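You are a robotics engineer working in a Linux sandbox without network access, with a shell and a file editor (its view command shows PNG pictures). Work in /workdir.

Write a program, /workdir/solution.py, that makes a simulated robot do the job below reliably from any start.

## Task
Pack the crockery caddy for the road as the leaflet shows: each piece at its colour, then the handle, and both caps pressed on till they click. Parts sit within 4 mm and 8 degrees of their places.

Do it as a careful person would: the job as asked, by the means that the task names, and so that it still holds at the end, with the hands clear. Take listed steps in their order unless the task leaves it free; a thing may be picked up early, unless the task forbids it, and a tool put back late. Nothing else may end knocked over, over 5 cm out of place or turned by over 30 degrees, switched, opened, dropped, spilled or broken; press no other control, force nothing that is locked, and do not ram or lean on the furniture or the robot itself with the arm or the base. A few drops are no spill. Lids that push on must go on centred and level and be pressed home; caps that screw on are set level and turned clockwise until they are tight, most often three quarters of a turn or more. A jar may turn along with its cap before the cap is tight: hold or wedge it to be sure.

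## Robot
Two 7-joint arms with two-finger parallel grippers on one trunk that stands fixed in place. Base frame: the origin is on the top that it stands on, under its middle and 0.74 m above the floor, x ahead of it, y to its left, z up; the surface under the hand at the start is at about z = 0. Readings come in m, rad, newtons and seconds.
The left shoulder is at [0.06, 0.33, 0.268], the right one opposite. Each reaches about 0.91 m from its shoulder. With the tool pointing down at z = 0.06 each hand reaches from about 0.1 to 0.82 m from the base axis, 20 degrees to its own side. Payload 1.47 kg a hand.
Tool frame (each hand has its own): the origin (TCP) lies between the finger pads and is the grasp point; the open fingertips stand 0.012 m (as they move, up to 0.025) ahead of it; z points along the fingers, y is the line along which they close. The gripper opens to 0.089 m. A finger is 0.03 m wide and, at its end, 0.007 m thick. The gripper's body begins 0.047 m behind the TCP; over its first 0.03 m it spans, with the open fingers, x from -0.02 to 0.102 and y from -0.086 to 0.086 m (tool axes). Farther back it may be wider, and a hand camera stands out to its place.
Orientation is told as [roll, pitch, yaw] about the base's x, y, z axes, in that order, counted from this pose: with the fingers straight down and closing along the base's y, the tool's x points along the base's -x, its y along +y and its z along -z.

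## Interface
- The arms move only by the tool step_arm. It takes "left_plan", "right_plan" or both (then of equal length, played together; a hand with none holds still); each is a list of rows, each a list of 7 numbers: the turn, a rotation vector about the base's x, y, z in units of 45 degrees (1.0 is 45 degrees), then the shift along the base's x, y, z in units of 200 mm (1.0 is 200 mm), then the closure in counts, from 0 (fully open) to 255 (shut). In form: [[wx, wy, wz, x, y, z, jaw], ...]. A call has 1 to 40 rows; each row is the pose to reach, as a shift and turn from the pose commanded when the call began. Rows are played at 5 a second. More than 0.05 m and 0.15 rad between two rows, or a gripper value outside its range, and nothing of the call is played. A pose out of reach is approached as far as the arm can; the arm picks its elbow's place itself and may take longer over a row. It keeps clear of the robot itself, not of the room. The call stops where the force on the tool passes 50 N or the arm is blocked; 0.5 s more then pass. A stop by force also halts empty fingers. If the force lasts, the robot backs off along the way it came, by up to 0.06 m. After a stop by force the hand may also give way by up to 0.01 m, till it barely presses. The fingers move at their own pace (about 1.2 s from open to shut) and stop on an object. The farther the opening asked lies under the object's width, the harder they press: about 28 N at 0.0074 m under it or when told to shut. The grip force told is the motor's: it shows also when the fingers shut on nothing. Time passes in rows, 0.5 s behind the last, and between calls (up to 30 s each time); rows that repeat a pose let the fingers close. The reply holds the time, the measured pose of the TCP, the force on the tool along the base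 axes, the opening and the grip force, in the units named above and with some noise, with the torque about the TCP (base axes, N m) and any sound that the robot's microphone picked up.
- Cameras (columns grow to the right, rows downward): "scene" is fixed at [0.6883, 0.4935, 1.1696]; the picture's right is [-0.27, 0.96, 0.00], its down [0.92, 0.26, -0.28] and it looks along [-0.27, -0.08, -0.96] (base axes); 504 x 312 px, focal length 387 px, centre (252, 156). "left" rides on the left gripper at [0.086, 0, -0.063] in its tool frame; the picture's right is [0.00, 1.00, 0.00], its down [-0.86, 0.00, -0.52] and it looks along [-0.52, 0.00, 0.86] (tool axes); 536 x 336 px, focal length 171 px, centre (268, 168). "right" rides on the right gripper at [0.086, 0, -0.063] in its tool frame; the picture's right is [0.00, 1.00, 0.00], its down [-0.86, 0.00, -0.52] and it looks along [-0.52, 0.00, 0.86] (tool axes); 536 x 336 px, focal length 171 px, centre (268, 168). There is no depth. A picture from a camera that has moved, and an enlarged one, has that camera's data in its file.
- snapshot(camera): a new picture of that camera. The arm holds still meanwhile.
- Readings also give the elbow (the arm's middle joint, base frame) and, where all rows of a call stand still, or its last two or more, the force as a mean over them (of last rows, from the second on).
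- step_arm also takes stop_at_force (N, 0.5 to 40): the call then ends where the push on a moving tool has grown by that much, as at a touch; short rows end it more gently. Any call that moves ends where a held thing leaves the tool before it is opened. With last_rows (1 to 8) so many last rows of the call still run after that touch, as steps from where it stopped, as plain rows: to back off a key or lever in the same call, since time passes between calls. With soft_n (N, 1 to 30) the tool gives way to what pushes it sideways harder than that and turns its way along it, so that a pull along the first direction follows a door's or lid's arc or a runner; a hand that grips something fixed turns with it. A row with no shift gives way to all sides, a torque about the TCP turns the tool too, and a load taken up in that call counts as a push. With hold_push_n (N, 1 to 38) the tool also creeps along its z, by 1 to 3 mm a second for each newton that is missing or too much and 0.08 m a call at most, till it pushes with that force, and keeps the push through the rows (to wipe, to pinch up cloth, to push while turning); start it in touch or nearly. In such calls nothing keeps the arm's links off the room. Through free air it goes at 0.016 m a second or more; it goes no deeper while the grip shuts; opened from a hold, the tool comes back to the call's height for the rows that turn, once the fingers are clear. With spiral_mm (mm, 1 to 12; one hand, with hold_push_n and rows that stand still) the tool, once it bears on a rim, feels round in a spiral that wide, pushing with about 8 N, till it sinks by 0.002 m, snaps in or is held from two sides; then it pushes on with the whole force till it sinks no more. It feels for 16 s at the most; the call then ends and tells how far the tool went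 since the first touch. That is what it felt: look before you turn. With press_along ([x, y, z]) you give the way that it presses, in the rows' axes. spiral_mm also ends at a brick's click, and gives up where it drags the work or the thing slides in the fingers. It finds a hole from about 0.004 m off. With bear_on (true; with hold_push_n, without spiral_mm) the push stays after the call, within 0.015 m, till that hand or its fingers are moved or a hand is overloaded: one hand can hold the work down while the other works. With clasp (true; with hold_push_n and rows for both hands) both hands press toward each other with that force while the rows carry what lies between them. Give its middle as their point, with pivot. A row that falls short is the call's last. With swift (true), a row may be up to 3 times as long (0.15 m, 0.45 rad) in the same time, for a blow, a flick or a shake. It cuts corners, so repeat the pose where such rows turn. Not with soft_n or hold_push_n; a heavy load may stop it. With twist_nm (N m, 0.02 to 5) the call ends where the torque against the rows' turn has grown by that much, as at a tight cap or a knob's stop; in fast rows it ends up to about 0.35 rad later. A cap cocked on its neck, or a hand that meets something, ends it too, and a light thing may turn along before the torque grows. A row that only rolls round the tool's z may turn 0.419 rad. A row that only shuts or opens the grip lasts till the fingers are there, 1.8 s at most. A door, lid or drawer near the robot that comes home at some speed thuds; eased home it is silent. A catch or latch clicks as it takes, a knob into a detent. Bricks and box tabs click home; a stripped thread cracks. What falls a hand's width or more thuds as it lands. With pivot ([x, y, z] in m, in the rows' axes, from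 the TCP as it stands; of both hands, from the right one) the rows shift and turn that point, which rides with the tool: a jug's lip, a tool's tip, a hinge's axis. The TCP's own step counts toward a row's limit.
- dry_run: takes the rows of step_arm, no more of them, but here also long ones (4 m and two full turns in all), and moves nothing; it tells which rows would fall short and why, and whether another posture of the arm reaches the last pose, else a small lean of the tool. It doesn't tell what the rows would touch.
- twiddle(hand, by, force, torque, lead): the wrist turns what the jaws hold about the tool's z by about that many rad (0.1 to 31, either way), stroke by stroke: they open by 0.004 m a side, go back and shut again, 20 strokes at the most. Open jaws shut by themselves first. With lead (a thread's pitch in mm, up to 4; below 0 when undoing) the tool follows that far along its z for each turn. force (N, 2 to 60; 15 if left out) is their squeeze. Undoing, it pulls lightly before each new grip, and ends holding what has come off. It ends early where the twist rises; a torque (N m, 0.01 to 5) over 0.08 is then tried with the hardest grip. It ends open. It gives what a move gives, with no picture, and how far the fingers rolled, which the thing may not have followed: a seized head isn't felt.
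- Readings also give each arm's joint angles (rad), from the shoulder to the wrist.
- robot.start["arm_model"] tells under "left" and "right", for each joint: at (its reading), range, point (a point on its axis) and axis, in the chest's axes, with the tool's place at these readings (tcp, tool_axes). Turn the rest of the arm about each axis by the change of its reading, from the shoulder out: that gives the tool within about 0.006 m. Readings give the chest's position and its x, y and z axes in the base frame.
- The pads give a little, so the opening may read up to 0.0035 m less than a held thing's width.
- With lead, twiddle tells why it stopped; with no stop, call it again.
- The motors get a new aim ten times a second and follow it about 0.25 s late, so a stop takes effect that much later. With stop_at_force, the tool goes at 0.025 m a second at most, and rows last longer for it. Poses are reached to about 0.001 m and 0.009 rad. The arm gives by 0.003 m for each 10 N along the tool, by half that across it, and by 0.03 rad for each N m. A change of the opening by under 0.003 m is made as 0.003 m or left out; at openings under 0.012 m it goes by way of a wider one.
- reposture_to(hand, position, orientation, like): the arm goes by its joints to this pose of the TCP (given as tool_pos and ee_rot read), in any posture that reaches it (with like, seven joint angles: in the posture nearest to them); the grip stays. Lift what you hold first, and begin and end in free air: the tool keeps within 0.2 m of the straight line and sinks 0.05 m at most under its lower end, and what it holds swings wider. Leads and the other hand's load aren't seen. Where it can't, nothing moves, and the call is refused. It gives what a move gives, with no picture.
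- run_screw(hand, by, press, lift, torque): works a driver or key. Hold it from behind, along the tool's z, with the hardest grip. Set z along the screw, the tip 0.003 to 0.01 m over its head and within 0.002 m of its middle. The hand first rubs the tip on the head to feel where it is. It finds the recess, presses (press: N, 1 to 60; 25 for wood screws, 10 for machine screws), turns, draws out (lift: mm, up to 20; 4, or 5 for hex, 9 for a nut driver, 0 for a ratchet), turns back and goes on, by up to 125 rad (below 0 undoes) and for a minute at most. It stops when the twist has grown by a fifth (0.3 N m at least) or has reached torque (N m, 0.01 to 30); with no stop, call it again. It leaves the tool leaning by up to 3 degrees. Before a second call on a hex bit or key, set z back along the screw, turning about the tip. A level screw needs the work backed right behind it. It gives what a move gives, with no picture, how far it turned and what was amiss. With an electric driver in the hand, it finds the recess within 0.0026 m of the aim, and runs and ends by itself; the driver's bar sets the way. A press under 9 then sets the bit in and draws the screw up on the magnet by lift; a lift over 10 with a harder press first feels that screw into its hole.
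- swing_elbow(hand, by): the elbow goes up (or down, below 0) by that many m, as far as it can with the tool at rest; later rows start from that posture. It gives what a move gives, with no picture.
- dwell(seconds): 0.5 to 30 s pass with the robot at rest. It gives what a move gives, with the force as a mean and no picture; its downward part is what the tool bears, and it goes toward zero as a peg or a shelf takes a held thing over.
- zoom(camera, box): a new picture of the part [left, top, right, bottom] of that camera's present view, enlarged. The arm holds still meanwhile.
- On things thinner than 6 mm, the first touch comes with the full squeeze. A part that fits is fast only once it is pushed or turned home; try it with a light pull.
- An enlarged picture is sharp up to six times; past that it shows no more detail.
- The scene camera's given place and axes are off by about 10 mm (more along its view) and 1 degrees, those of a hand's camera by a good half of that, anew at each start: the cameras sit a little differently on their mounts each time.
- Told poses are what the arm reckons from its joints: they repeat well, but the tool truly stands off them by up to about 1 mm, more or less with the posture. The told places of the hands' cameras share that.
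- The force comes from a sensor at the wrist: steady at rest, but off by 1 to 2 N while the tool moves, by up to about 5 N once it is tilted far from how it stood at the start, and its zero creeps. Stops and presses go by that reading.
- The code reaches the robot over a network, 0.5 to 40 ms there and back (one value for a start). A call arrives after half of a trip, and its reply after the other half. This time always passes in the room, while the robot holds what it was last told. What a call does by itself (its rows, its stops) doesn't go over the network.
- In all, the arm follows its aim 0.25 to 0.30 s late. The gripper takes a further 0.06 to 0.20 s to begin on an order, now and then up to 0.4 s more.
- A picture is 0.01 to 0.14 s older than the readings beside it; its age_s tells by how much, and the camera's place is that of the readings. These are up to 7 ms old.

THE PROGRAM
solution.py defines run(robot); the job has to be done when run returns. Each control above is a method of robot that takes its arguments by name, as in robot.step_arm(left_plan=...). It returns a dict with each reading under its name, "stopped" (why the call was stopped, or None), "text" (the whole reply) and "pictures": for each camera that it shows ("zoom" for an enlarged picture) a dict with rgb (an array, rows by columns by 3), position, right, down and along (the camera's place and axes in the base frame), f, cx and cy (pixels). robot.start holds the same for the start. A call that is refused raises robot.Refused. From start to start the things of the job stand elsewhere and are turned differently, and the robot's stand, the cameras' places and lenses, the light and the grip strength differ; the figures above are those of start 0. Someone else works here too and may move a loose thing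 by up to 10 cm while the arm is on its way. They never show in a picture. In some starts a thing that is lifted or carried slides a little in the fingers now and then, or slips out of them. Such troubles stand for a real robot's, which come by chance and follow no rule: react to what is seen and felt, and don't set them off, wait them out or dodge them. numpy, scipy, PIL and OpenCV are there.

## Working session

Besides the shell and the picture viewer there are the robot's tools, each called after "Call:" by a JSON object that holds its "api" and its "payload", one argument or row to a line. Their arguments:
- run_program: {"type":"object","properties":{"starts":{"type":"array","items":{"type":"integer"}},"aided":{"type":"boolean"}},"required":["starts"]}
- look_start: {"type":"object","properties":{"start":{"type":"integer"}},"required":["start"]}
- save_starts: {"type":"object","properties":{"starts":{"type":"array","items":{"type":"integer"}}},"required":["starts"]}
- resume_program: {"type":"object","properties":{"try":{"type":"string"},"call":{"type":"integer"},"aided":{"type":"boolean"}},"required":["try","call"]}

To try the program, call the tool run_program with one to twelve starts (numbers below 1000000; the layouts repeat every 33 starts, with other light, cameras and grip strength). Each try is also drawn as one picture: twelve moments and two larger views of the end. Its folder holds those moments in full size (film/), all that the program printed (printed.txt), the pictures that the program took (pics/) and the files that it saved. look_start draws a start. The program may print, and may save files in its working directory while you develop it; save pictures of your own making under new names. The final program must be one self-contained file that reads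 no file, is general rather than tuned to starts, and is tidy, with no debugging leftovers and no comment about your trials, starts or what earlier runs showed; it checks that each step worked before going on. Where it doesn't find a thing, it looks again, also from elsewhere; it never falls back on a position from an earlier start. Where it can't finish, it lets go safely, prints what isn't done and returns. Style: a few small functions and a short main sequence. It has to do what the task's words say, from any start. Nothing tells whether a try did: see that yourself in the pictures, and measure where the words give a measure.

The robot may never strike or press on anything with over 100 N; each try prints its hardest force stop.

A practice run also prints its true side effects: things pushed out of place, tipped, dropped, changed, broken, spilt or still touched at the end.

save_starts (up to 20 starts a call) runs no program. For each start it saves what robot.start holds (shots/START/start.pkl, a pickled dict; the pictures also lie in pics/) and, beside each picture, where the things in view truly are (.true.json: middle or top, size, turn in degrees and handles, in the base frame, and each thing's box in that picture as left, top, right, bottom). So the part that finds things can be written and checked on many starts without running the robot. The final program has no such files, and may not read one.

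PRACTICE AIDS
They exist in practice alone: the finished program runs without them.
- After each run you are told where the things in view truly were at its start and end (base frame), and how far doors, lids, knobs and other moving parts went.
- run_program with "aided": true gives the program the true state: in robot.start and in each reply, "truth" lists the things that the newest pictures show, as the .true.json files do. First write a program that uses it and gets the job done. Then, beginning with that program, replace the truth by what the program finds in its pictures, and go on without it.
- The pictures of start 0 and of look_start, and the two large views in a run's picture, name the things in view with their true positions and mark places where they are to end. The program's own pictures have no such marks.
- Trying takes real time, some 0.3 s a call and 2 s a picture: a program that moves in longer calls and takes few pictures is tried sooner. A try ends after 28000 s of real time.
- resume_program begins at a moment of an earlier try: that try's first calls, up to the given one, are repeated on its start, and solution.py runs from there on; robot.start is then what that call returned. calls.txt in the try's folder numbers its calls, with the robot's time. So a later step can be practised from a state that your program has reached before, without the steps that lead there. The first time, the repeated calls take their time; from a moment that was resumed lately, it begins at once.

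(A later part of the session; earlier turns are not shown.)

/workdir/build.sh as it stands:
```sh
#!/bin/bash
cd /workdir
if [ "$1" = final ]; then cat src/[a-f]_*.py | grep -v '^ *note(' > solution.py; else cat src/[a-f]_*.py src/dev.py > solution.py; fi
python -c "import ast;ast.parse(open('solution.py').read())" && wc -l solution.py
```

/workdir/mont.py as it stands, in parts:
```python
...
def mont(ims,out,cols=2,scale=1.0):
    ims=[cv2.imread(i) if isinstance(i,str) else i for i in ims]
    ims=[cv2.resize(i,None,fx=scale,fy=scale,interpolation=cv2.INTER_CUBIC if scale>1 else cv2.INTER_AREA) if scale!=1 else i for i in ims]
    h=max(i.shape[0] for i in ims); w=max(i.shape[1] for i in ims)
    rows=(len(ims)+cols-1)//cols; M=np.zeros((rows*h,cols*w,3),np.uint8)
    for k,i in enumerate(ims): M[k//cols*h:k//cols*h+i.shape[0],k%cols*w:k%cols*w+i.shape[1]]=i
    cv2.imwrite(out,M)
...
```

Call:
{"api": "run_program", "payload": {
  "starts": [1023,1024,1025,1026,1027,1028,1029,1030,1031,1032,1033,1034]
}}

```text
start 1023: the program ran to its end; ended at 1512 s after 1204 calls; force stops 0; side effects: none; picture: runs/028_start1023/film.png
truly, at the start (base frame, m): red picnic plate middle [0.358, 0.05, 0.089], turned 97.0 degrees; red picnic cup middle [0.261, 0.843, 0.043], turned -101.0 degrees; red egg cup middle [0.413, -0.149, 0.019], turned 158.0 degrees; red picnic spoon middle [0.143, 0.417, 0.073], turned 52.0 degrees; yellow picnic plate middle [0.366, -0.022, 0.089], turned 97.0 degrees; yellow picnic cup middle [0.309, 0.565, 0.043], turned 67.0 degrees; yellow egg cup middle [0.221, -0.123, 0.019], turned -94.0 degrees; yellow picnic spoon middle [0.497, 0.579, 0.073], turned -15.0 degrees; green picnic plate middle [0.354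, 0.085, 0.089], turned 97.0 degrees; green picnic cup middle [0.49, 0.769, 0.043], turned -142.0 degrees; green egg cup middle [0.498, -0.178, 0.019], turned 105.0 degrees; green picnic spoon middle [0.383, 0.706, 0.073], turned 178.0 degrees; blue picnic plate middle [0.362, 0.014, 0.089], turned 97.0 degrees; blue picnic cup middle [0.31, 0.658, 0.043], turned 166.0 degrees; blue egg cup middle [0.514, 0.025, 0.019], turned 123.0 degrees; blue picnic spoon middle [0.498, 0.639, 0.073], turned 133.0 degrees
truly, at the end (base frame, m): red picnic plate middle [0.269, 0.245, 0.092], turned -174.0 degrees; red picnic cup middle [0.219, 0.174, 0.051], turned 119.0 degrees; red egg cup middle [0.424, 0.176, 0.027], turned -75.0 degrees; red picnic spoon middle [0.379, 0.246, 0.081], turned 90.0 degrees; yellow picnic plate middle [0.268, 0.28, 0.092], turned 179.0 degrees; yellow picnic cup middle [0.292, 0.175, 0.051], turned 68.0 degrees; yellow egg cup middle [0.366, 0.175, 0.027], turned -73.0 degrees; yellow picnic spoon middle [0.378, 0.283, 0.081], turned 90.0 degrees; green picnic plate middle [0.268, 0.316, 0.092], turned 179.0 degrees; green picnic cup middle [0.293, 0.427, 0.051], turned 140.0 degrees; green egg cup middle [0.366, 0.426, 0.027], turned -75.0 degrees; green picnic spoon middle [0.378, 0.319, 0.081], turned 90.0 degrees; blue picnic plate middle [0.268, 0.352, 0.092], turned 179.0 degrees; blue picnic cup middle [0.219, 0.427, 0.051], turned 139.0 degrees; blue egg cup middle [0.424, 0.425, 0.027], turned 120.0 degrees; blue picnic spoon middle [0.379, 0.355, 0.081], turned 90.0 degrees
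red spoon: there is no room to set it down
not done: nothing

start 1024: the program ran to its end; ended at 1174 s after 921 calls; force stops 0; side effects: none; picture: runs/028_start1024/film.png
truly, at the start (base frame, m): red picnic plate middle [0.251, 0.033, 0.089], turned 100.0 degrees; red picnic cup middle [0.511, 0.67, 0.043], turned -115.0 degrees; red egg cup middle [0.435, 0.087, 0.019], turned 92.0 degrees; red picnic spoon middle [0.508, 0.603, 0.073], turned -83.0 degrees; yellow picnic plate middle [0.264, -0.038, 0.089], turned 100.0 degrees; yellow picnic cup middle [0.326, 0.544, 0.043], turned 108.0 degrees; yellow egg cup middle [0.445, -0.084, 0.019], turned -7.0 degrees; yellow picnic spoon middle [0.196, 0.512, 0.073], turned 169.0 degrees; green picnic plate middle [0.245, 0.069, 0.089], turned 100.0 degrees; green picnic cup middle [0.29, 0.695, 0.043], turned -13.0 degrees; green egg cup middle [0.394, -0.188, 0.019], turned 40.0 degrees; green picnic spoon middle [0.252, 0.607, 0.073], turned 36.0 degrees; blue picnic plate middle [0.258, -0.002, 0.089], turned 100.0 degrees; blue picnic cup middle [0.411, 0.8, 0.043], turned -107.0 degrees; blue egg cup middle [0.402, -0.005, 0.019], turned -87.0 degrees; blue picnic spoon middle [0.38, 0.638, 0.073], turned 92.0 degrees
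truly, at the end (base frame, m): red picnic plate middle [0.268, 0.244, 0.092], turned 178.0 degrees; red picnic cup middle [0.219, 0.174, 0.051], turned 51.0 degrees; red egg cup middle [0.422, 0.175, 0.027], turned 171.0 degrees; red picnic spoon middle [0.379, 0.246, 0.081], turned 90.0 degrees; yellow picnic plate middle [0.269, 0.28, 0.092], turned 179.0 degrees; yellow picnic cup middle [0.292, 0.174, 0.051], turned 126.0 degrees; yellow egg cup middle [0.366, 0.174, 0.027], turned 23.0 degrees; yellow picnic spoon middle [0.379, 0.283, 0.081], turned 90.0 degrees; green picnic plate middle [0.268, 0.316, 0.092], turned 178.0 degrees; green picnic cup middle [0.293, 0.425, 0.051], turned -39.0 degrees; green egg cup middle [0.365, 0.426, 0.027], turned 38.0 degrees; green picnic spoon middle [0.379, 0.319, 0.081], turned 90.0 degrees; blue picnic plate middle [0.268, 0.352, 0.092], turned 179.0 degrees; blue picnic cup middle [0.219, 0.425, 0.051], turned -11.0 degrees; blue egg cup middle [0.424, 0.425, 0.027], turned -88.0 degrees; blue picnic spoon middle [0.379, 0.354, 0.081], turned 90.0 degrees
not done: nothing

start 1025: the program ran to its end; ended at 1309 s after 1051 calls; force stops 0; side effects: none; picture: runs/028_start1025/film.png
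truly, at the start (base frame, m): red picnic plate middle [0.226, 0.003, 0.089], turned 96.0 degrees; red picnic cup middle [0.268, 0.558, 0.043], turned 92.0 degrees; red egg cup middle [0.468, -0.103, 0.019], turned -129.0 degrees; red picnic spoon middle [0.214, 0.732, 0.073], turned -178.0 degrees; yellow picnic plate middle [0.233, -0.068, 0.089], turned 96.0 degrees; yellow picnic cup middle [0.446, 0.768, 0.043], turned 41.0 degrees; yellow egg cup middle [0.441, -0.002, 0.019], turned -68.0 degrees; yellow picnic spoon middle [0.139, 0.468, 0.073], turned -42.0 degrees; green picnic plate middle [0.223, 0.039, 0.089], turned 96.0 degrees; green picnic cup middle [0.521, 0.557, 0.043], turned 43.0 degrees; green egg cup middle [0.39, 0.077, 0.019], turned 103.0 degrees; green picnic spoon middle [0.396, 0.632, 0.073], turned 147.0 degrees; blue picnic plate middle [0.23, -0.033, 0.089], turned 96.0 degrees; blue picnic cup middle [0.353, 0.757, 0.043], turned -172.0 degrees; blue egg cup middle [0.339, -0.198, 0.019], turned -15.0 degrees; blue picnic spoon middle [0.204, 0.854, 0.073], turned -14.0 degrees
truly, at the end (base frame, m): red picnic plate middle [0.269, 0.244, 0.092], turned 178.0 degrees; red picnic cup middle [0.219, 0.175, 0.051], turned 17.0 degrees; red egg cup middle [0.423, 0.174, 0.027], turned -66.0 degrees; red picnic spoon middle [0.378, 0.246, 0.081], turned 90.0 degrees; yellow picnic plate middle [0.268, 0.28, 0.092], turned 178.0 degrees; yellow picnic cup middle [0.294, 0.175, 0.051], turned 36.0 degrees; yellow egg cup middle [0.366, 0.174, 0.027], turned -39.0 degrees; yellow picnic spoon middle [0.379, 0.283, 0.081], turned 90.0 degrees; green picnic plate middle [0.27, 0.316, 0.092], turned 179.0 degrees; green picnic cup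 middle [0.292, 0.426, 0.051], turned 117.0 degrees; green egg cup middle [0.365, 0.424, 0.027], turned -178.0 degrees; green picnic spoon middle [0.379, 0.318, 0.081], turned 90.0 degrees; blue picnic plate middle [0.27, 0.352, 0.092], turned 179.0 degrees; blue picnic cup middle [0.22, 0.426, 0.051], turned 132.0 degrees; blue egg cup middle [0.423, 0.424, 0.027], turned 51.0 degrees; blue picnic spoon middle [0.379, 0.354, 0.081], turned 90.0 degrees
blue plate: a plate is not where it was
not done: nothing

start 1026: the program ran to its end; ended at 1158 s after 914 calls; force stops 0; side effects: none; picture: runs/028_start1026/film.png
truly, at the start (base frame, m): red picnic plate middle [0.273, 0.038, 0.089], turned 99.0 degrees; red picnic cup middle [0.22, 0.809, 0.043], turned 1.0 degrees; red egg cup middle [0.509, -0.129, 0.019], turned 152.0 degrees; red picnic spoon middle [0.518, 0.469, 0.073], turned 109.0 degrees; yellow picnic plate middle [0.284, -0.033, 0.089], turned 99.0 degrees; yellow picnic cup middle [0.336, 0.59, 0.043], turned 51.0 degrees; yellow egg cup middle [0.472, 0.022, 0.019], turned 112.0 degrees; yellow picnic spoon middle [0.543, 0.661, 0.073], turned -143.0 degrees; green picnic plate middle [0.268, 0.074, 0.089], turned 99.0 degrees; green picnic cup middle [0.392, 0.79, 0.043], turned -40.0 degrees; green egg cup middle [0.282, -0.147, 0.019], turned 19.0 degrees; green picnic spoon middle [0.188, 0.559, 0.073], turned 111.0 degrees; blue picnic plate middle [0.279, 0.003, 0.089], turned 99.0 degrees; blue picnic cup middle [0.212, 0.698, 0.043], turned 22.0 degrees; blue egg cup middle [0.475, -0.053, 0.019], turned 148.0 degrees; blue picnic spoon middle [0.327, 0.699, 0.073], turned -49.0 degrees
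truly, at the end (base frame, m): red picnic plate middle [0.269, 0.245, 0.092], turned -173.0 degrees; red picnic cup middle [0.219, 0.176, 0.051], turned -179.0 degrees; red egg cup middle [0.424, 0.175, 0.027], turned -168.0 degrees; red picnic spoon middle [0.379, 0.246, 0.081], turned 90.0 degrees; yellow picnic plate middle [0.268, 0.281, 0.092], turned -174.0 degrees; yellow picnic cup middle [0.293, 0.175, 0.051], turned 81.0 degrees; yellow egg cup middle [0.364, 0.176, 0.027], turned 21.0 degrees; yellow picnic spoon middle [0.378, 0.282, 0.081], turned 90.0 degrees; green picnic plate middle [0.269, 0.317, 0.092], turned -172.0 degrees; green picnic cup middle [0.292, 0.426, 0.051], turned -107.0 degrees; green egg cup middle [0.366, 0.426, 0.027], turned 93.0 degrees; green picnic spoon middle [0.379, 0.318, 0.081], turned 90.0 degrees; blue picnic plate middle [0.268, 0.352, 0.092], turned 173.0 degrees; blue picnic cup middle [0.22, 0.426, 0.051], turned -46.0 degrees; blue egg cup middle [0.423, 0.426, 0.027], turned 164.0 degrees; blue picnic spoon middle [0.378, 0.354, 0.081], turned 90.0 degrees
not done: nothing

start 1027: the program ran to its end; ended at 1372 s after 1104 calls; force stops 0; side effects: none; picture: runs/028_start1027/film.png
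truly, at the start (base frame, m): red picnic plate middle [0.251, -0.009, 0.089], turned 81.0 degrees; red picnic cup middle [0.203, 0.69, 0.043], turned 57.0 degrees; red egg cup middle [0.033, 0.114, 0.019], turned -14.0 degrees; red picnic spoon middle [0.345, 0.722, 0.073], turned -72.0 degrees; yellow picnic plate middle [0.24, -0.08, 0.089], turned 81.0 degrees; yellow picnic cup middle [0.462, 0.691, 0.043], turned 173.0 degrees; yellow egg cup middle [0.447, -0.178, 0.019], turned -124.0 degrees; yellow picnic spoon middle [0.461, 0.582, 0.073], turned 96.0 degrees; green picnic plate middle [0.256, 0.027, 0.089], turned 81.0 degrees; green picnic cup middle [0.289, 0.524, 0.043], turned 112.0 degrees; green egg cup middle [0.446, 0.035, 0.019], turned -26.0 degrees; green picnic spoon middle [0.003, 0.492, 0.073], turned -6.0 degrees; blue picnic plate middle [0.245, -0.045, 0.089], turned 81.0 degrees; blue picnic cup middle [0.19, 0.588, 0.043], turned 53.0 degrees; blue egg cup middle [0.46, 0.163, 0.019], turned 157.0 degrees; blue picnic spoon middle [0.282, 0.795, 0.073], turned 59.0 degrees
truly, at the end (base frame, m): red picnic plate middle [0.226, 0.234, 0.092], turned 173.0 degrees; red picnic cup middle [0.172, 0.17, 0.051], turned -178.0 degrees; red egg cup middle [0.375, 0.154, 0.027], turned -85.0 degrees; red picnic spoon middle [0.336, 0.227, 0.081], turned 86.0 degrees; yellow picnic plate middle [0.228, 0.27, 0.092], turned 174.0 degrees; yellow picnic cup middle [0.245, 0.164, 0.051], turned 143.0 degrees; yellow egg cup middle [0.317, 0.159, 0.027], turned -157.0 degrees; yellow picnic spoon middle [0.339, 0.264, 0.081], turned 86.0 degrees; green picnic plate middle [0.231, 0.306, 0.092], turned 174.0 degrees; green picnic cup middle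 [0.265, 0.412, 0.051], turned 169.0 degrees; green egg cup middle [0.336, 0.407, 0.027], turned -7.0 degrees; green picnic spoon middle [0.342, 0.3, 0.081], turned 86.0 degrees; blue picnic plate middle [0.234, 0.342, 0.092], turned 174.0 degrees; blue picnic cup middle [0.191, 0.419, 0.051], turned 70.0 degrees; blue egg cup middle [0.393, 0.402, 0.027], turned 115.0 degrees; blue picnic spoon middle [0.345, 0.335, 0.081], turned 85.0 degrees
green spoon: the robot refused a move (it found no way there; nothing moved)
not done: nothing

start 1028: the program ran to its end; ended at 1478 s after 1244 calls; force stops 0; side effects: none; picture: runs/028_start1028/film.png
truly, at the start (base frame, m): red picnic plate middle [0.165, 0.007, 0.089], turned 108.0 degrees; red picnic cup middle [0.239, 0.698, 0.043], turned -106.0 degrees; red egg cup middle [0.355, -0.008, 0.019], turned -32.0 degrees; red picnic spoon middle [0.333, 0.503, 0.073], turned 49.0 degrees; yellow picnic plate middle [0.186, -0.062, 0.089], turned 108.0 degrees; yellow picnic cup middle [0.251, 0.519, 0.043], turned 18.0 degrees; yellow egg cup middle [0.406, -0.118, 0.019], turned -140.0 degrees; yellow picnic spoon middle [0.404, 0.741, 0.073], turned -171.0 degrees; green picnic plate middle [0.154, 0.041, 0.089], turned 108.0 degrees; green picnic cup middle [0.335, 0.64, 0.043], turned -18.0 degrees; green egg cup middle [0.432, 0.003, 0.019], turned 27.0 degrees; green picnic spoon middle [0.337, 0.556, 0.073], turned -148.0 degrees; blue picnic plate middle [0.175, -0.027, 0.089], turned 108.0 degrees; blue picnic cup middle [0.489, 0.779, 0.043], turned 124.0 degrees; blue egg cup middle [0.433, 0.078, 0.019], turned 180.0 degrees; blue picnic spoon middle [0.324, 0.761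, 0.073], turned 98.0 degrees
truly, at the end (base frame, m): red picnic plate middle [0.269, 0.244, 0.092], turned 179.0 degrees; red picnic cup middle [0.219, 0.175, 0.051], turned -16.0 degrees; red egg cup middle [0.423, 0.175, 0.027], turned -60.0 degrees; red picnic spoon middle [0.379, 0.245, 0.081], turned 90.0 degrees; yellow picnic plate middle [0.269, 0.28, 0.092], turned 179.0 degrees; yellow picnic cup middle [0.294, 0.174, 0.051], turned -150.0 degrees; yellow egg cup middle [0.365, 0.175, 0.027], turned -160.0 degrees; yellow picnic spoon middle [0.379, 0.283, 0.081], turned 90.0 degrees; green picnic plate middle [0.268, 0.316, 0.092], turned 177.0 degrees; green picnic cup middle [0.293, 0.426, 0.051], turned -84.0 degrees; green egg cup middle [0.366, 0.426, 0.027], turned 109.0 degrees; green picnic spoon middle [0.378, 0.317, 0.081], turned 90.0 degrees; blue picnic plate middle [0.269, 0.352, 0.092], turned 179.0 degrees; blue picnic cup middle [0.219, 0.426, 0.051], turned -97.0 degrees; blue egg cup middle [0.423, 0.424, 0.027], turned -75.0 degrees; blue picnic spoon middle [0.379, 0.355, 0.081], turned 91.0 degrees
red plate: it slipped out of the fingers
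red plate: it does not sit right
yellow plate: it does not sit right
yellow plate: it slipped out of the fingers
yellow plate: it does not sit right
not done: nothing

start 1029: the program ran to its end; ended at 1215 s after 943 calls; force stops 0; side effects: none; picture: runs/028_start1029/film.png
truly, at the start (base frame, m): red picnic plate middle [0.282, 0.009, 0.089], turned 77.0 degrees; red picnic cup middle [0.183, 0.619, 0.043], turned -4.0 degrees; red egg cup middle [0.507, 0.009, 0.019], turned -52.0 degrees; red picnic spoon middle [0.333, 0.728, 0.073], turned 156.0 degrees; yellow picnic plate middle [0.267, -0.061, 0.089], turned 77.0 degrees; yellow picnic cup middle [0.335, 0.542, 0.043], turned -159.0 degrees; yellow egg cup middle [0.394, -0.209, 0.019], turned -153.0 degrees; yellow picnic spoon middle [0.528, 0.534, 0.073], turned -63.0 degrees; green picnic plate middle [0.29, 0.045, 0.089], turned 77.0 degrees; green picnic cup middle [0.275, 0.655, 0.043], turned 118.0 degrees; green egg cup middle [0.436, -0.142, 0.019], turned -8.0 degrees; green picnic spoon middle [0.252, 0.521, 0.073], turned -86.0 degrees; blue picnic plate middle [0.274, -0.026, 0.089], turned 77.0 degrees; blue picnic cup middle [0.338, 0.814, 0.043], turned -128.0 degrees; blue egg cup middle [0.431, 0.027, 0.019], turned 85.0 degrees; blue picnic spoon middle [0.2, 0.711, 0.073], turned 132.0 degrees
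truly, at the end (base frame, m): red picnic plate middle [0.268, 0.244, 0.092], turned 178.0 degrees; red picnic cup middle [0.219, 0.175, 0.051], turned 68.0 degrees; red egg cup middle [0.423, 0.175, 0.027], turned -47.0 degrees; red picnic spoon middle [0.379, 0.246, 0.081], turned 90.0 degrees; yellow picnic plate middle [0.268, 0.28, 0.092], turned 179.0 degrees; yellow picnic cup middle [0.292, 0.175, 0.051], turned 158.0 degrees; yellow egg cup middle [0.365, 0.175, 0.027], turned -33.0 degrees; yellow picnic spoon middle [0.379, 0.283, 0.081], turned 91.0 degrees; green picnic plate middle [0.268, 0.316, 0.092], turned 176.0 degrees; green picnic cup middle [0.293, 0.425, 0.051], turned -160.0 degrees; green egg cup middle [0.365, 0.426, 0.027], turned -9.0 degrees; green picnic spoon middle [0.378, 0.319, 0.081], turned 90.0 degrees; blue picnic plate middle [0.268, 0.352, 0.092], turned 179.0 degrees; blue picnic cup middle [0.219, 0.425, 0.051], turned -142.0 degrees; blue egg cup middle [0.423, 0.426, 0.027], turned 90.0 degrees; blue picnic spoon middle [0.379, 0.354, 0.081], turned 90.0 degrees
not done: nothing

start 1030: the program ran to its end; ended at 1299 s after 1046 calls; force stops 0; side effects: none; picture: runs/028_start1030/film.png
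truly, at the start (base frame, m): red picnic plate middle [0.292, -0.014, 0.089], turned 76.0 degrees; red picnic cup middle [0.218, 0.615, 0.043], turned 79.0 degrees; red egg cup middle [0.461, -0.124, 0.019], turned 112.0 degrees; red picnic spoon middle [0.498, 0.72, 0.073], turned 52.0 degrees; yellow picnic plate middle [0.275, -0.084, 0.089], turned 76.0 degrees; yellow picnic cup middle [0.326, 0.621, 0.043], turned 46.0 degrees; yellow egg cup middle [0.269, -0.206, 0.019], turned 62.0 degrees; yellow picnic spoon middle [0.154, 0.522, 0.073], turned 40.0 degrees; green picnic plate middle [0.301, 0.021, 0.089], turned 76.0 degrees; green picnic cup middle [0.256, 0.492, 0.043], turned 71.0 degrees; green egg cup middle [0.498, -0.048, 0.019], turned 67.0 degrees; green picnic spoon middle [0.309, 0.751, 0.073], turned 156.0 degrees; blue picnic plate middle [0.284, -0.049, 0.089], turned 76.0 degrees; blue picnic cup middle [0.165, 0.742, 0.043], turned 144.0 degrees; blue egg cup middle [0.385, -0.254, 0.019], turned -23.0 degrees; blue picnic spoon middle [0.359, 0.75, 0.073], turned -50.0 degrees
truly, at the end (base frame, m): red picnic plate middle [0.267, 0.194, 0.092], turned 179.0 degrees; red picnic cup middle [0.219, 0.124, 0.051], turned 169.0 degrees; red egg cup middle [0.422, 0.125, 0.027], turned -149.0 degrees; red picnic spoon middle [0.378, 0.196, 0.081], turned 90.0 degrees; yellow picnic plate middle [0.266, 0.23, 0.092], turned 179.0 degrees; yellow picnic cup middle [0.293, 0.125, 0.051], turned 55.0 degrees; yellow egg cup middle [0.364, 0.125, 0.027], turned 40.0 degrees; yellow picnic spoon middle [0.378, 0.232, 0.081], turned 90.0 degrees; green picnic plate middle [0.268, 0.266, 0.092], turned 178.0 degrees; green picnic cup middle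 [0.293, 0.375, 0.051], turned 92.0 degrees; green egg cup middle [0.365, 0.375, 0.027], turned 58.0 degrees; green picnic spoon middle [0.379, 0.268, 0.081], turned 90.0 degrees; blue picnic plate middle [0.267, 0.302, 0.092], turned 175.0 degrees; blue picnic cup middle [0.22, 0.376, 0.051], turned 91.0 degrees; blue egg cup middle [0.422, 0.375, 0.027], turned 54.0 degrees; blue picnic spoon middle [0.379, 0.304, 0.081], turned 89.0 degrees
blue plate: a plate is not where it was
not done: nothing

start 1031: the program ran to its end; ended at 1371 s after 1107 calls; force stops 0; side effects: none; picture: runs/028_start1031/film.png
truly, at the start (base frame, m): red picnic plate middle [0.291, 0.051, 0.089], turned 88.0 degrees; red picnic cup middle [0.222, 0.645, 0.043], turned -57.0 degrees; red egg cup middle [0.49, 0.144, 0.019], turned -178.0 degrees; red picnic spoon middle [0.181, 0.499, 0.073], turned 149.0 degrees; yellow picnic plate middle [0.288, -0.021, 0.089], turned 88.0 degrees; yellow picnic cup middle [0.339, 0.626, 0.043], turned -10.0 degrees; yellow egg cup middle [0.371, -0.219, 0.019], turned 84.0 degrees; yellow picnic spoon middle [0.457, 0.674, 0.073], turned 156.0 degrees; green picnic plate middle [0.292, 0.087, 0.089], turned 88.0 degrees; green picnic cup middle [0.3, 0.539, 0.043], turned 80.0 degrees; green egg cup middle [0.426, -0.117, 0.019], turned 47.0 degrees; green picnic spoon middle [0.345, 0.709, 0.073], turned 5.0 degrees; blue picnic plate middle [0.289, 0.015, 0.089], turned 88.0 degrees; blue picnic cup middle [0.249, 0.841, 0.043], turned -165.0 degrees; blue egg cup middle [0.441, -0.044, 0.019], turned 106.0 degrees; blue picnic spoon middle [0.468, 0.753, 0.073], turned -8.0 degrees
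truly, at the end (base frame, m): red picnic plate middle [0.269, 0.244, 0.092], turned 179.0 degrees; red picnic cup middle [0.22, 0.174, 0.051], turned 73.0 degrees; red egg cup middle [0.424, 0.175, 0.027], turned 167.0 degrees; red picnic spoon middle [0.379, 0.247, 0.081], turned 90.0 degrees; yellow picnic plate middle [0.269, 0.28, 0.092], turned 178.0 degrees; yellow picnic cup middle [0.295, 0.175, 0.051], turned -179.0 degrees; yellow egg cup middle [0.365, 0.175, 0.027], turned 57.0 degrees; yellow picnic spoon middle [0.379, 0.282, 0.081], turned 90.0 degrees; green picnic plate middle [0.269, 0.316, 0.092], turned 178.0 degrees; green picnic cup middle [0.293, 0.426, 0.051], turned 124.0 degrees; green egg cup middle [0.366, 0.424, 0.027], turned 180.0 degrees; green picnic spoon middle [0.378, 0.319, 0.081], turned 90.0 degrees; blue picnic plate middle [0.269, 0.352, 0.092], turned 179.0 degrees; blue picnic cup middle [0.219, 0.423, 0.051], turned -90.0 degrees; blue egg cup middle [0.424, 0.425, 0.027], turned 133.0 degrees; blue picnic spoon middle [0.379, 0.355, 0.081], turned 90.0 degrees
yellow plate: it slipped out of the fingers
yellow plate: it does not sit right
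not done: nothing

start 1032: the program ran to its end; ended at 1191 s after 943 calls; force stops 0; side effects: none; picture: runs/028_start1032/film.png
truly, at the start (base frame, m): red picnic plate middle [0.186, -0.024, 0.089], turned 77.0 degrees; red picnic cup middle [0.353, 0.76, 0.043], turned -95.0 degrees; red egg cup middle [0.501, 0.114, 0.019], turned -163.0 degrees; red picnic spoon middle [0.492, 0.531, 0.073], turned -157.0 degrees; yellow picnic plate middle [0.17, -0.094, 0.089], turned 77.0 degrees; yellow picnic cup middle [0.342, 0.602, 0.043], turned 37.0 degrees; yellow egg cup middle [0.465, -0.139, 0.019], turned -78.0 degrees; yellow picnic spoon middle [0.496, 0.667, 0.073], turned 86.0 degrees; green picnic plate middle [0.194, 0.011, 0.089], turned 77.0 degrees; green picnic cup middle [0.217, 0.579, 0.043], turned -80.0 degrees; green egg cup middle [0.406, 0.062, 0.019], turned 173.0 degrees; green picnic spoon middle [0.475, 0.775, 0.073], turned -31.0 degrees; blue picnic plate middle [0.178, -0.059, 0.089], turned 77.0 degrees; blue picnic cup middle [0.213, 0.78, 0.043], turned -153.0 degrees; blue egg cup middle [0.502, 0.012, 0.019], turned 70.0 degrees; blue picnic spoon middle [0.507, 0.603, 0.073], turned -166.0 degrees
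truly, at the end (base frame, m): red picnic plate middle [0.268, 0.244, 0.092], turned 179.0 degrees; red picnic cup middle [0.219, 0.174, 0.051], turned 71.0 degrees; red egg cup middle [0.424, 0.175, 0.027], turned -139.0 degrees; red picnic spoon middle [0.379, 0.246, 0.081], turned 90.0 degrees; yellow picnic plate middle [0.267, 0.28, 0.092], turned 175.0 degrees; yellow picnic cup middle [0.293, 0.174, 0.051], turned 63.0 degrees; yellow egg cup middle [0.366, 0.175, 0.027], turned 63.0 degrees; yellow picnic spoon middle [0.379, 0.282, 0.081], turned 90.0 degrees; green picnic plate middle [0.269, 0.317, 0.092], turned -172.0 degrees; green picnic cup middle [0.295, 0.424, 0.051], turned -48.0 degrees; green egg cup middle [0.365, 0.424, 0.027], turned -62.0 degrees; green picnic spoon middle [0.378, 0.318, 0.081], turned 90.0 degrees; blue picnic plate middle [0.267, 0.353, 0.092], turned -174.0 degrees; blue picnic cup middle [0.219, 0.426, 0.051], turned 166.0 degrees; blue egg cup middle [0.424, 0.425, 0.027], turned -157.0 degrees; blue picnic spoon middle [0.379, 0.354, 0.081], turned 90.0 degrees
not done: nothing

start 1033: the program ran to its end; ended at 1279 s after 1010 calls; force stops 0; side effects: none; picture: runs/028_start1033/film.png
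truly, at the start (base frame, m): red picnic plate middle [0.246, -0.027, 0.089], turned 98.0 degrees; red picnic cup middle [0.21, 0.626, 0.043], turned -109.0 degrees; red egg cup middle [0.461, -0.162, 0.019], turned -109.0 degrees; red picnic spoon middle [0.508, 0.641, 0.073], turned -56.0 degrees; yellow picnic plate middle [0.255, -0.098, 0.089], turned 98.0 degrees; yellow picnic cup middle [0.298, 0.478, 0.043], turned 149.0 degrees; yellow egg cup middle [0.434, -0.001, 0.019], turned -5.0 degrees; yellow picnic spoon middle [0.412, 0.7, 0.073], turned -61.0 degrees; green picnic plate middle [0.241, 0.009, 0.089], turned 98.0 degrees; green picnic cup middle [0.196, 0.509, 0.043], turned -153.0 degrees; green egg cup middle [0.29, -0.244, 0.019], turned -105.0 degrees; green picnic spoon middle [0.247, 0.702, 0.073], turned 119.0 degrees; blue picnic plate middle [0.25, -0.062, 0.089], turned 98.0 degrees; blue picnic cup middle [0.347, 0.586, 0.043], turned -71.0 degrees; blue egg cup middle [0.419, -0.09, 0.019], turned 162.0 degrees; blue picnic spoon middle [0.503, 0.419, 0.073], turned -171.0 degrees
truly, at the end (base frame, m): red picnic plate middle [0.268, 0.194, 0.092], turned 178.0 degrees; red picnic cup middle [0.219, 0.125, 0.051], turned -46.0 degrees; red egg cup middle [0.423, 0.126, 0.027], turned -69.0 degrees; red picnic spoon middle [0.378, 0.196, 0.081], turned 90.0 degrees; yellow picnic plate middle [0.267, 0.23, 0.092], turned 179.0 degrees; yellow picnic cup middle [0.294, 0.125, 0.051], turned 101.0 degrees; yellow egg cup middle [0.365, 0.125, 0.027], turned -60.0 degrees; yellow picnic spoon middle [0.379, 0.233, 0.081], turned 90.0 degrees; green picnic plate middle [0.267, 0.266, 0.092], turned 178.0 degrees; green picnic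 cup middle [0.294, 0.376, 0.051], turned -141.0 degrees; green egg cup middle [0.366, 0.375, 0.027], turned -99.0 degrees; green picnic spoon middle [0.378, 0.268, 0.081], turned 90.0 degrees; blue picnic plate middle [0.267, 0.302, 0.092], turned 178.0 degrees; blue picnic cup middle [0.219, 0.376, 0.051], turned 61.0 degrees; blue egg cup middle [0.422, 0.375, 0.027], turned 147.0 degrees; blue picnic spoon middle [0.378, 0.304, 0.081], turned 90.0 degrees
green plate: it does not sit right
not done: nothing

start 1034: the program ran to its end; ended at 1242 s after 988 calls; force stops 0; side effects: none; picture: runs/028_start1034/film.png
truly, at the start (base frame, m): red picnic plate middle [0.2, -0.008, 0.089], turned 68.0 degrees; red picnic cup middle [0.205, 0.647, 0.043], turned -124.0 degrees; red egg cup middle [0.497, 0.022, 0.019], turned 172.0 degrees; red picnic spoon middle [0.505, 0.7, 0.073], turned -8.0 degrees; yellow picnic plate middle [0.173, -0.075, 0.089], turned 68.0 degrees; yellow picnic cup middle [0.328, 0.763, 0.043], turned 32.0 degrees; yellow egg cup middle [0.496, -0.174, 0.019], turned -141.0 degrees; yellow picnic spoon middle [0.256, 0.507, 0.073], turned 20.0 degrees; green picnic plate middle [0.213, 0.025, 0.089], turned 68.0 degrees; green picnic cup middle [0.122, 0.44, 0.043], turned 6.0 degrees; green egg cup middle [0.282, -0.209, 0.019], turned 163.0 degrees; green picnic spoon middle [0.491, 0.497, 0.073], turned 113.0 degrees; blue picnic plate middle [0.187, -0.042, 0.089], turned 68.0 degrees; blue picnic cup middle [0.305, 0.649, 0.043], turned -24.0 degrees; blue egg cup middle [0.351, 0.008, 0.019], turned 88.0 degrees; blue picnic spoon middle [0.272, 0.561, 0.073], turned 1.0 degrees
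truly, at the end (base frame, m): red picnic plate middle [0.269, 0.245, 0.092], turned -176.0 degrees; red picnic cup middle [0.22, 0.176, 0.051], turned 11.0 degrees; red egg cup middle [0.423, 0.175, 0.027], turned 104.0 degrees; red picnic spoon middle [0.378, 0.246, 0.081], turned 91.0 degrees; yellow picnic plate middle [0.268, 0.281, 0.092], turned -176.0 degrees; yellow picnic cup middle [0.294, 0.175, 0.051], turned -15.0 degrees; yellow egg cup middle [0.366, 0.175, 0.027], turned 134.0 degrees; yellow picnic spoon middle [0.378, 0.282, 0.081], turned 91.0 degrees; green picnic plate middle [0.268, 0.316, 0.092], turned 178.0 degrees; green picnic cup middle [0.293, 0.426, 0.051], turned -27.0 degrees; green egg cup middle [0.366, 0.426, 0.027], turned -78.0 degrees; green picnic spoon middle [0.378, 0.318, 0.081], turned 90.0 degrees; blue picnic plate middle [0.268, 0.353, 0.092], turned -173.0 degrees; blue picnic cup middle [0.22, 0.425, 0.051], turned 31.0 degrees; blue egg cup middle [0.424, 0.426, 0.027], turned 105.0 degrees; blue picnic spoon middle [0.379, 0.355, 0.081], turned 90.0 degrees
not done: nothing
```

```bash
cd /workdir; ./build.sh final >/dev/null; cmp solution.py runs/028_start1023/solution.py && echo same; ls runs/028_start1026 runs/028_start1026/film; ls runs/028_start1026/pics | tail -30; tail -45 runs/028_start1026/calls.txt; cat mont.py logs.py
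```

```text
same
runs/028_start1026:
calls.txt
film
film.png
pics
printed.txt
solution.py

runs/028_start1026/film:
00_0s.png
01_36s.png
02_58s.png
03_135s.png
04_201s.png
05_285s.png
06_355s.png
07_501s.png
08_691s.png
09_933s.png
10_1035s.png
11_1158s.png
917_left.json
917_left.png
918_zoom.json
918_zoom.png
919_zoom.json
919_zoom.png
921_left.json
921_left.png
922_zoom.json
922_zoom.png
951_left.json
951_left.png
952_zoom.json
952_zoom.png
953_zoom.json
953_zoom.png
954_zoom.json
954_zoom.png
957_left.json
957_left.png
958_zoom.json
958_zoom.png
962_left.json
962_left.png
963_zoom.json
963_zoom.png
964_zoom.json
964_zoom.png
965_zoom.json
965_zoom.png
870 1101.0 s zoom
871 1102.5 s step_arm
872 1103.7 s step_arm
873 1106.7 s step_arm
874 1107.9 s step_arm
875 1109.1 s step_arm
876 1110.2 s step_arm
877 1111.4 s step_arm
878 1113.2 s step_arm
879 1114.6 s step_arm
880 1115.9 s step_arm
881 1116.9 s step_arm
882 1119.5 s step_arm
883 1121.2 s reposture_to
884 1123.2 s step_arm
885 1124.4 s step_arm
886 1125.6 s step_arm
887 1126.7 s step_arm
888 1127.9 s step_arm
889 1129.1 s step_arm
890 1130.2 s step_arm
891 1131.4 s step_arm
892 1132.6 s step_arm
893 1133.8 s step_arm
894 1134.9 s step_arm
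895 1136.1 s step_arm
896 1137.1 s step_arm
897 1138.8 s reposture_to
898 1140.3 s reposture_to
899 1140.3 s snapshot
900 1140.4 s zoom
901 1140.4 s zoom
902 1140.4 s zoom
903 1142.0 s reposture_to
904 1143.5 s reposture_to
905 1143.5 s snapshot
906 1143.5 s zoom
907 1145.4 s reposture_to
908 1147.0 s reposture_to
909 1147.0 s snapshot
910 1147.0 s zoom
911 1147.0 s zoom
912 1147.0 s zoom
913 1156.4 s reposture_to
914 1158.1 s reposture_to
import sys,cv2,numpy as np
def mont(ims,out,cols=2,scale=1.0):
    ims=[cv2.imread(i) if isinstance(i,str) else i for i in ims]
    ims=[cv2.resize(i,None,fx=scale,fy=scale,interpolation=cv2.INTER_CUBIC if scale>1 else cv2.INTER_AREA) if scale!=1 else i for i in ims]
    h=max(i.shape[0] for i in ims); w=max(i.shape[1] for i in ims)
    rows=(len(ims)+cols-1)//cols; M=np.zeros((rows*h,cols*w,3),np.uint8)
    for k,i in enumerate(ims): M[k//cols*h:k//cols*h+i.shape[0],k%cols*w:k%cols*w+i.shape[1]]=i
    cv2.imwrite(out,M)
if __name__=='__main__':
    mont(sys.argv[4:],sys.argv[1],int(sys.argv[2]),float(sys.argv[3]))
import pickle,glob,os,cv2
class Pic(dict):
    def __missing__(s,k):
        if k!='rgb': raise KeyError(k)
        return cv2.imread(s['file'])[...,::-1].copy()
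def rundir(run): return run if run.startswith('runs') else 'runs/'+run.replace('_','_start')
def read_log(run):
    run=rundir(run); L=[]
    with open(run+'/log.pkl','rb') as f:
        while True:
            try: L.append(pickle.load(f))
            except Exception: break
    files=sorted(glob.glob(run+'/pics/*.png'),key=lambda f:int(os.path.basename(f).split('_')[0]))
    files=[f for f in files if not os.path.basename(f).startswith('000')]
    for l,f in zip([l for l in L[1:] if l[2].get('pictures')],files):
        l[2]['pictures']={c:Pic(p,file=f) for c,p in l[2]['pictures'].items()}
    return L
```

```bash
cd /workdir; cat > ends.py <<'E'
import sys,glob,os,cv2
from mont import mont
batch=sys.argv[1]; which=int(sys.argv[2]); ims=[]
for d in sorted(glob.glob(f'runs/{batch}_start*')):
    fs=sorted(glob.glob(d+'/pics/*.png'),key=lambda f:int(os.path.basename(f).split('_')[0]))
    wide=[i for i,f in enumerate(fs) if 'zoom' not in f]
    I=cv2.imread(fs[wide[which]+1]); cv2.putText(I,d.split('start')[1],(3,18),0,.6,(0,255,255),2); ims.append(I)
mont(ims,sys.argv[3],3,1)
E
python ends.py 028 -1 v/a.png; python ends.py 028 -3 v/b.png
```

```text
(no output)
```

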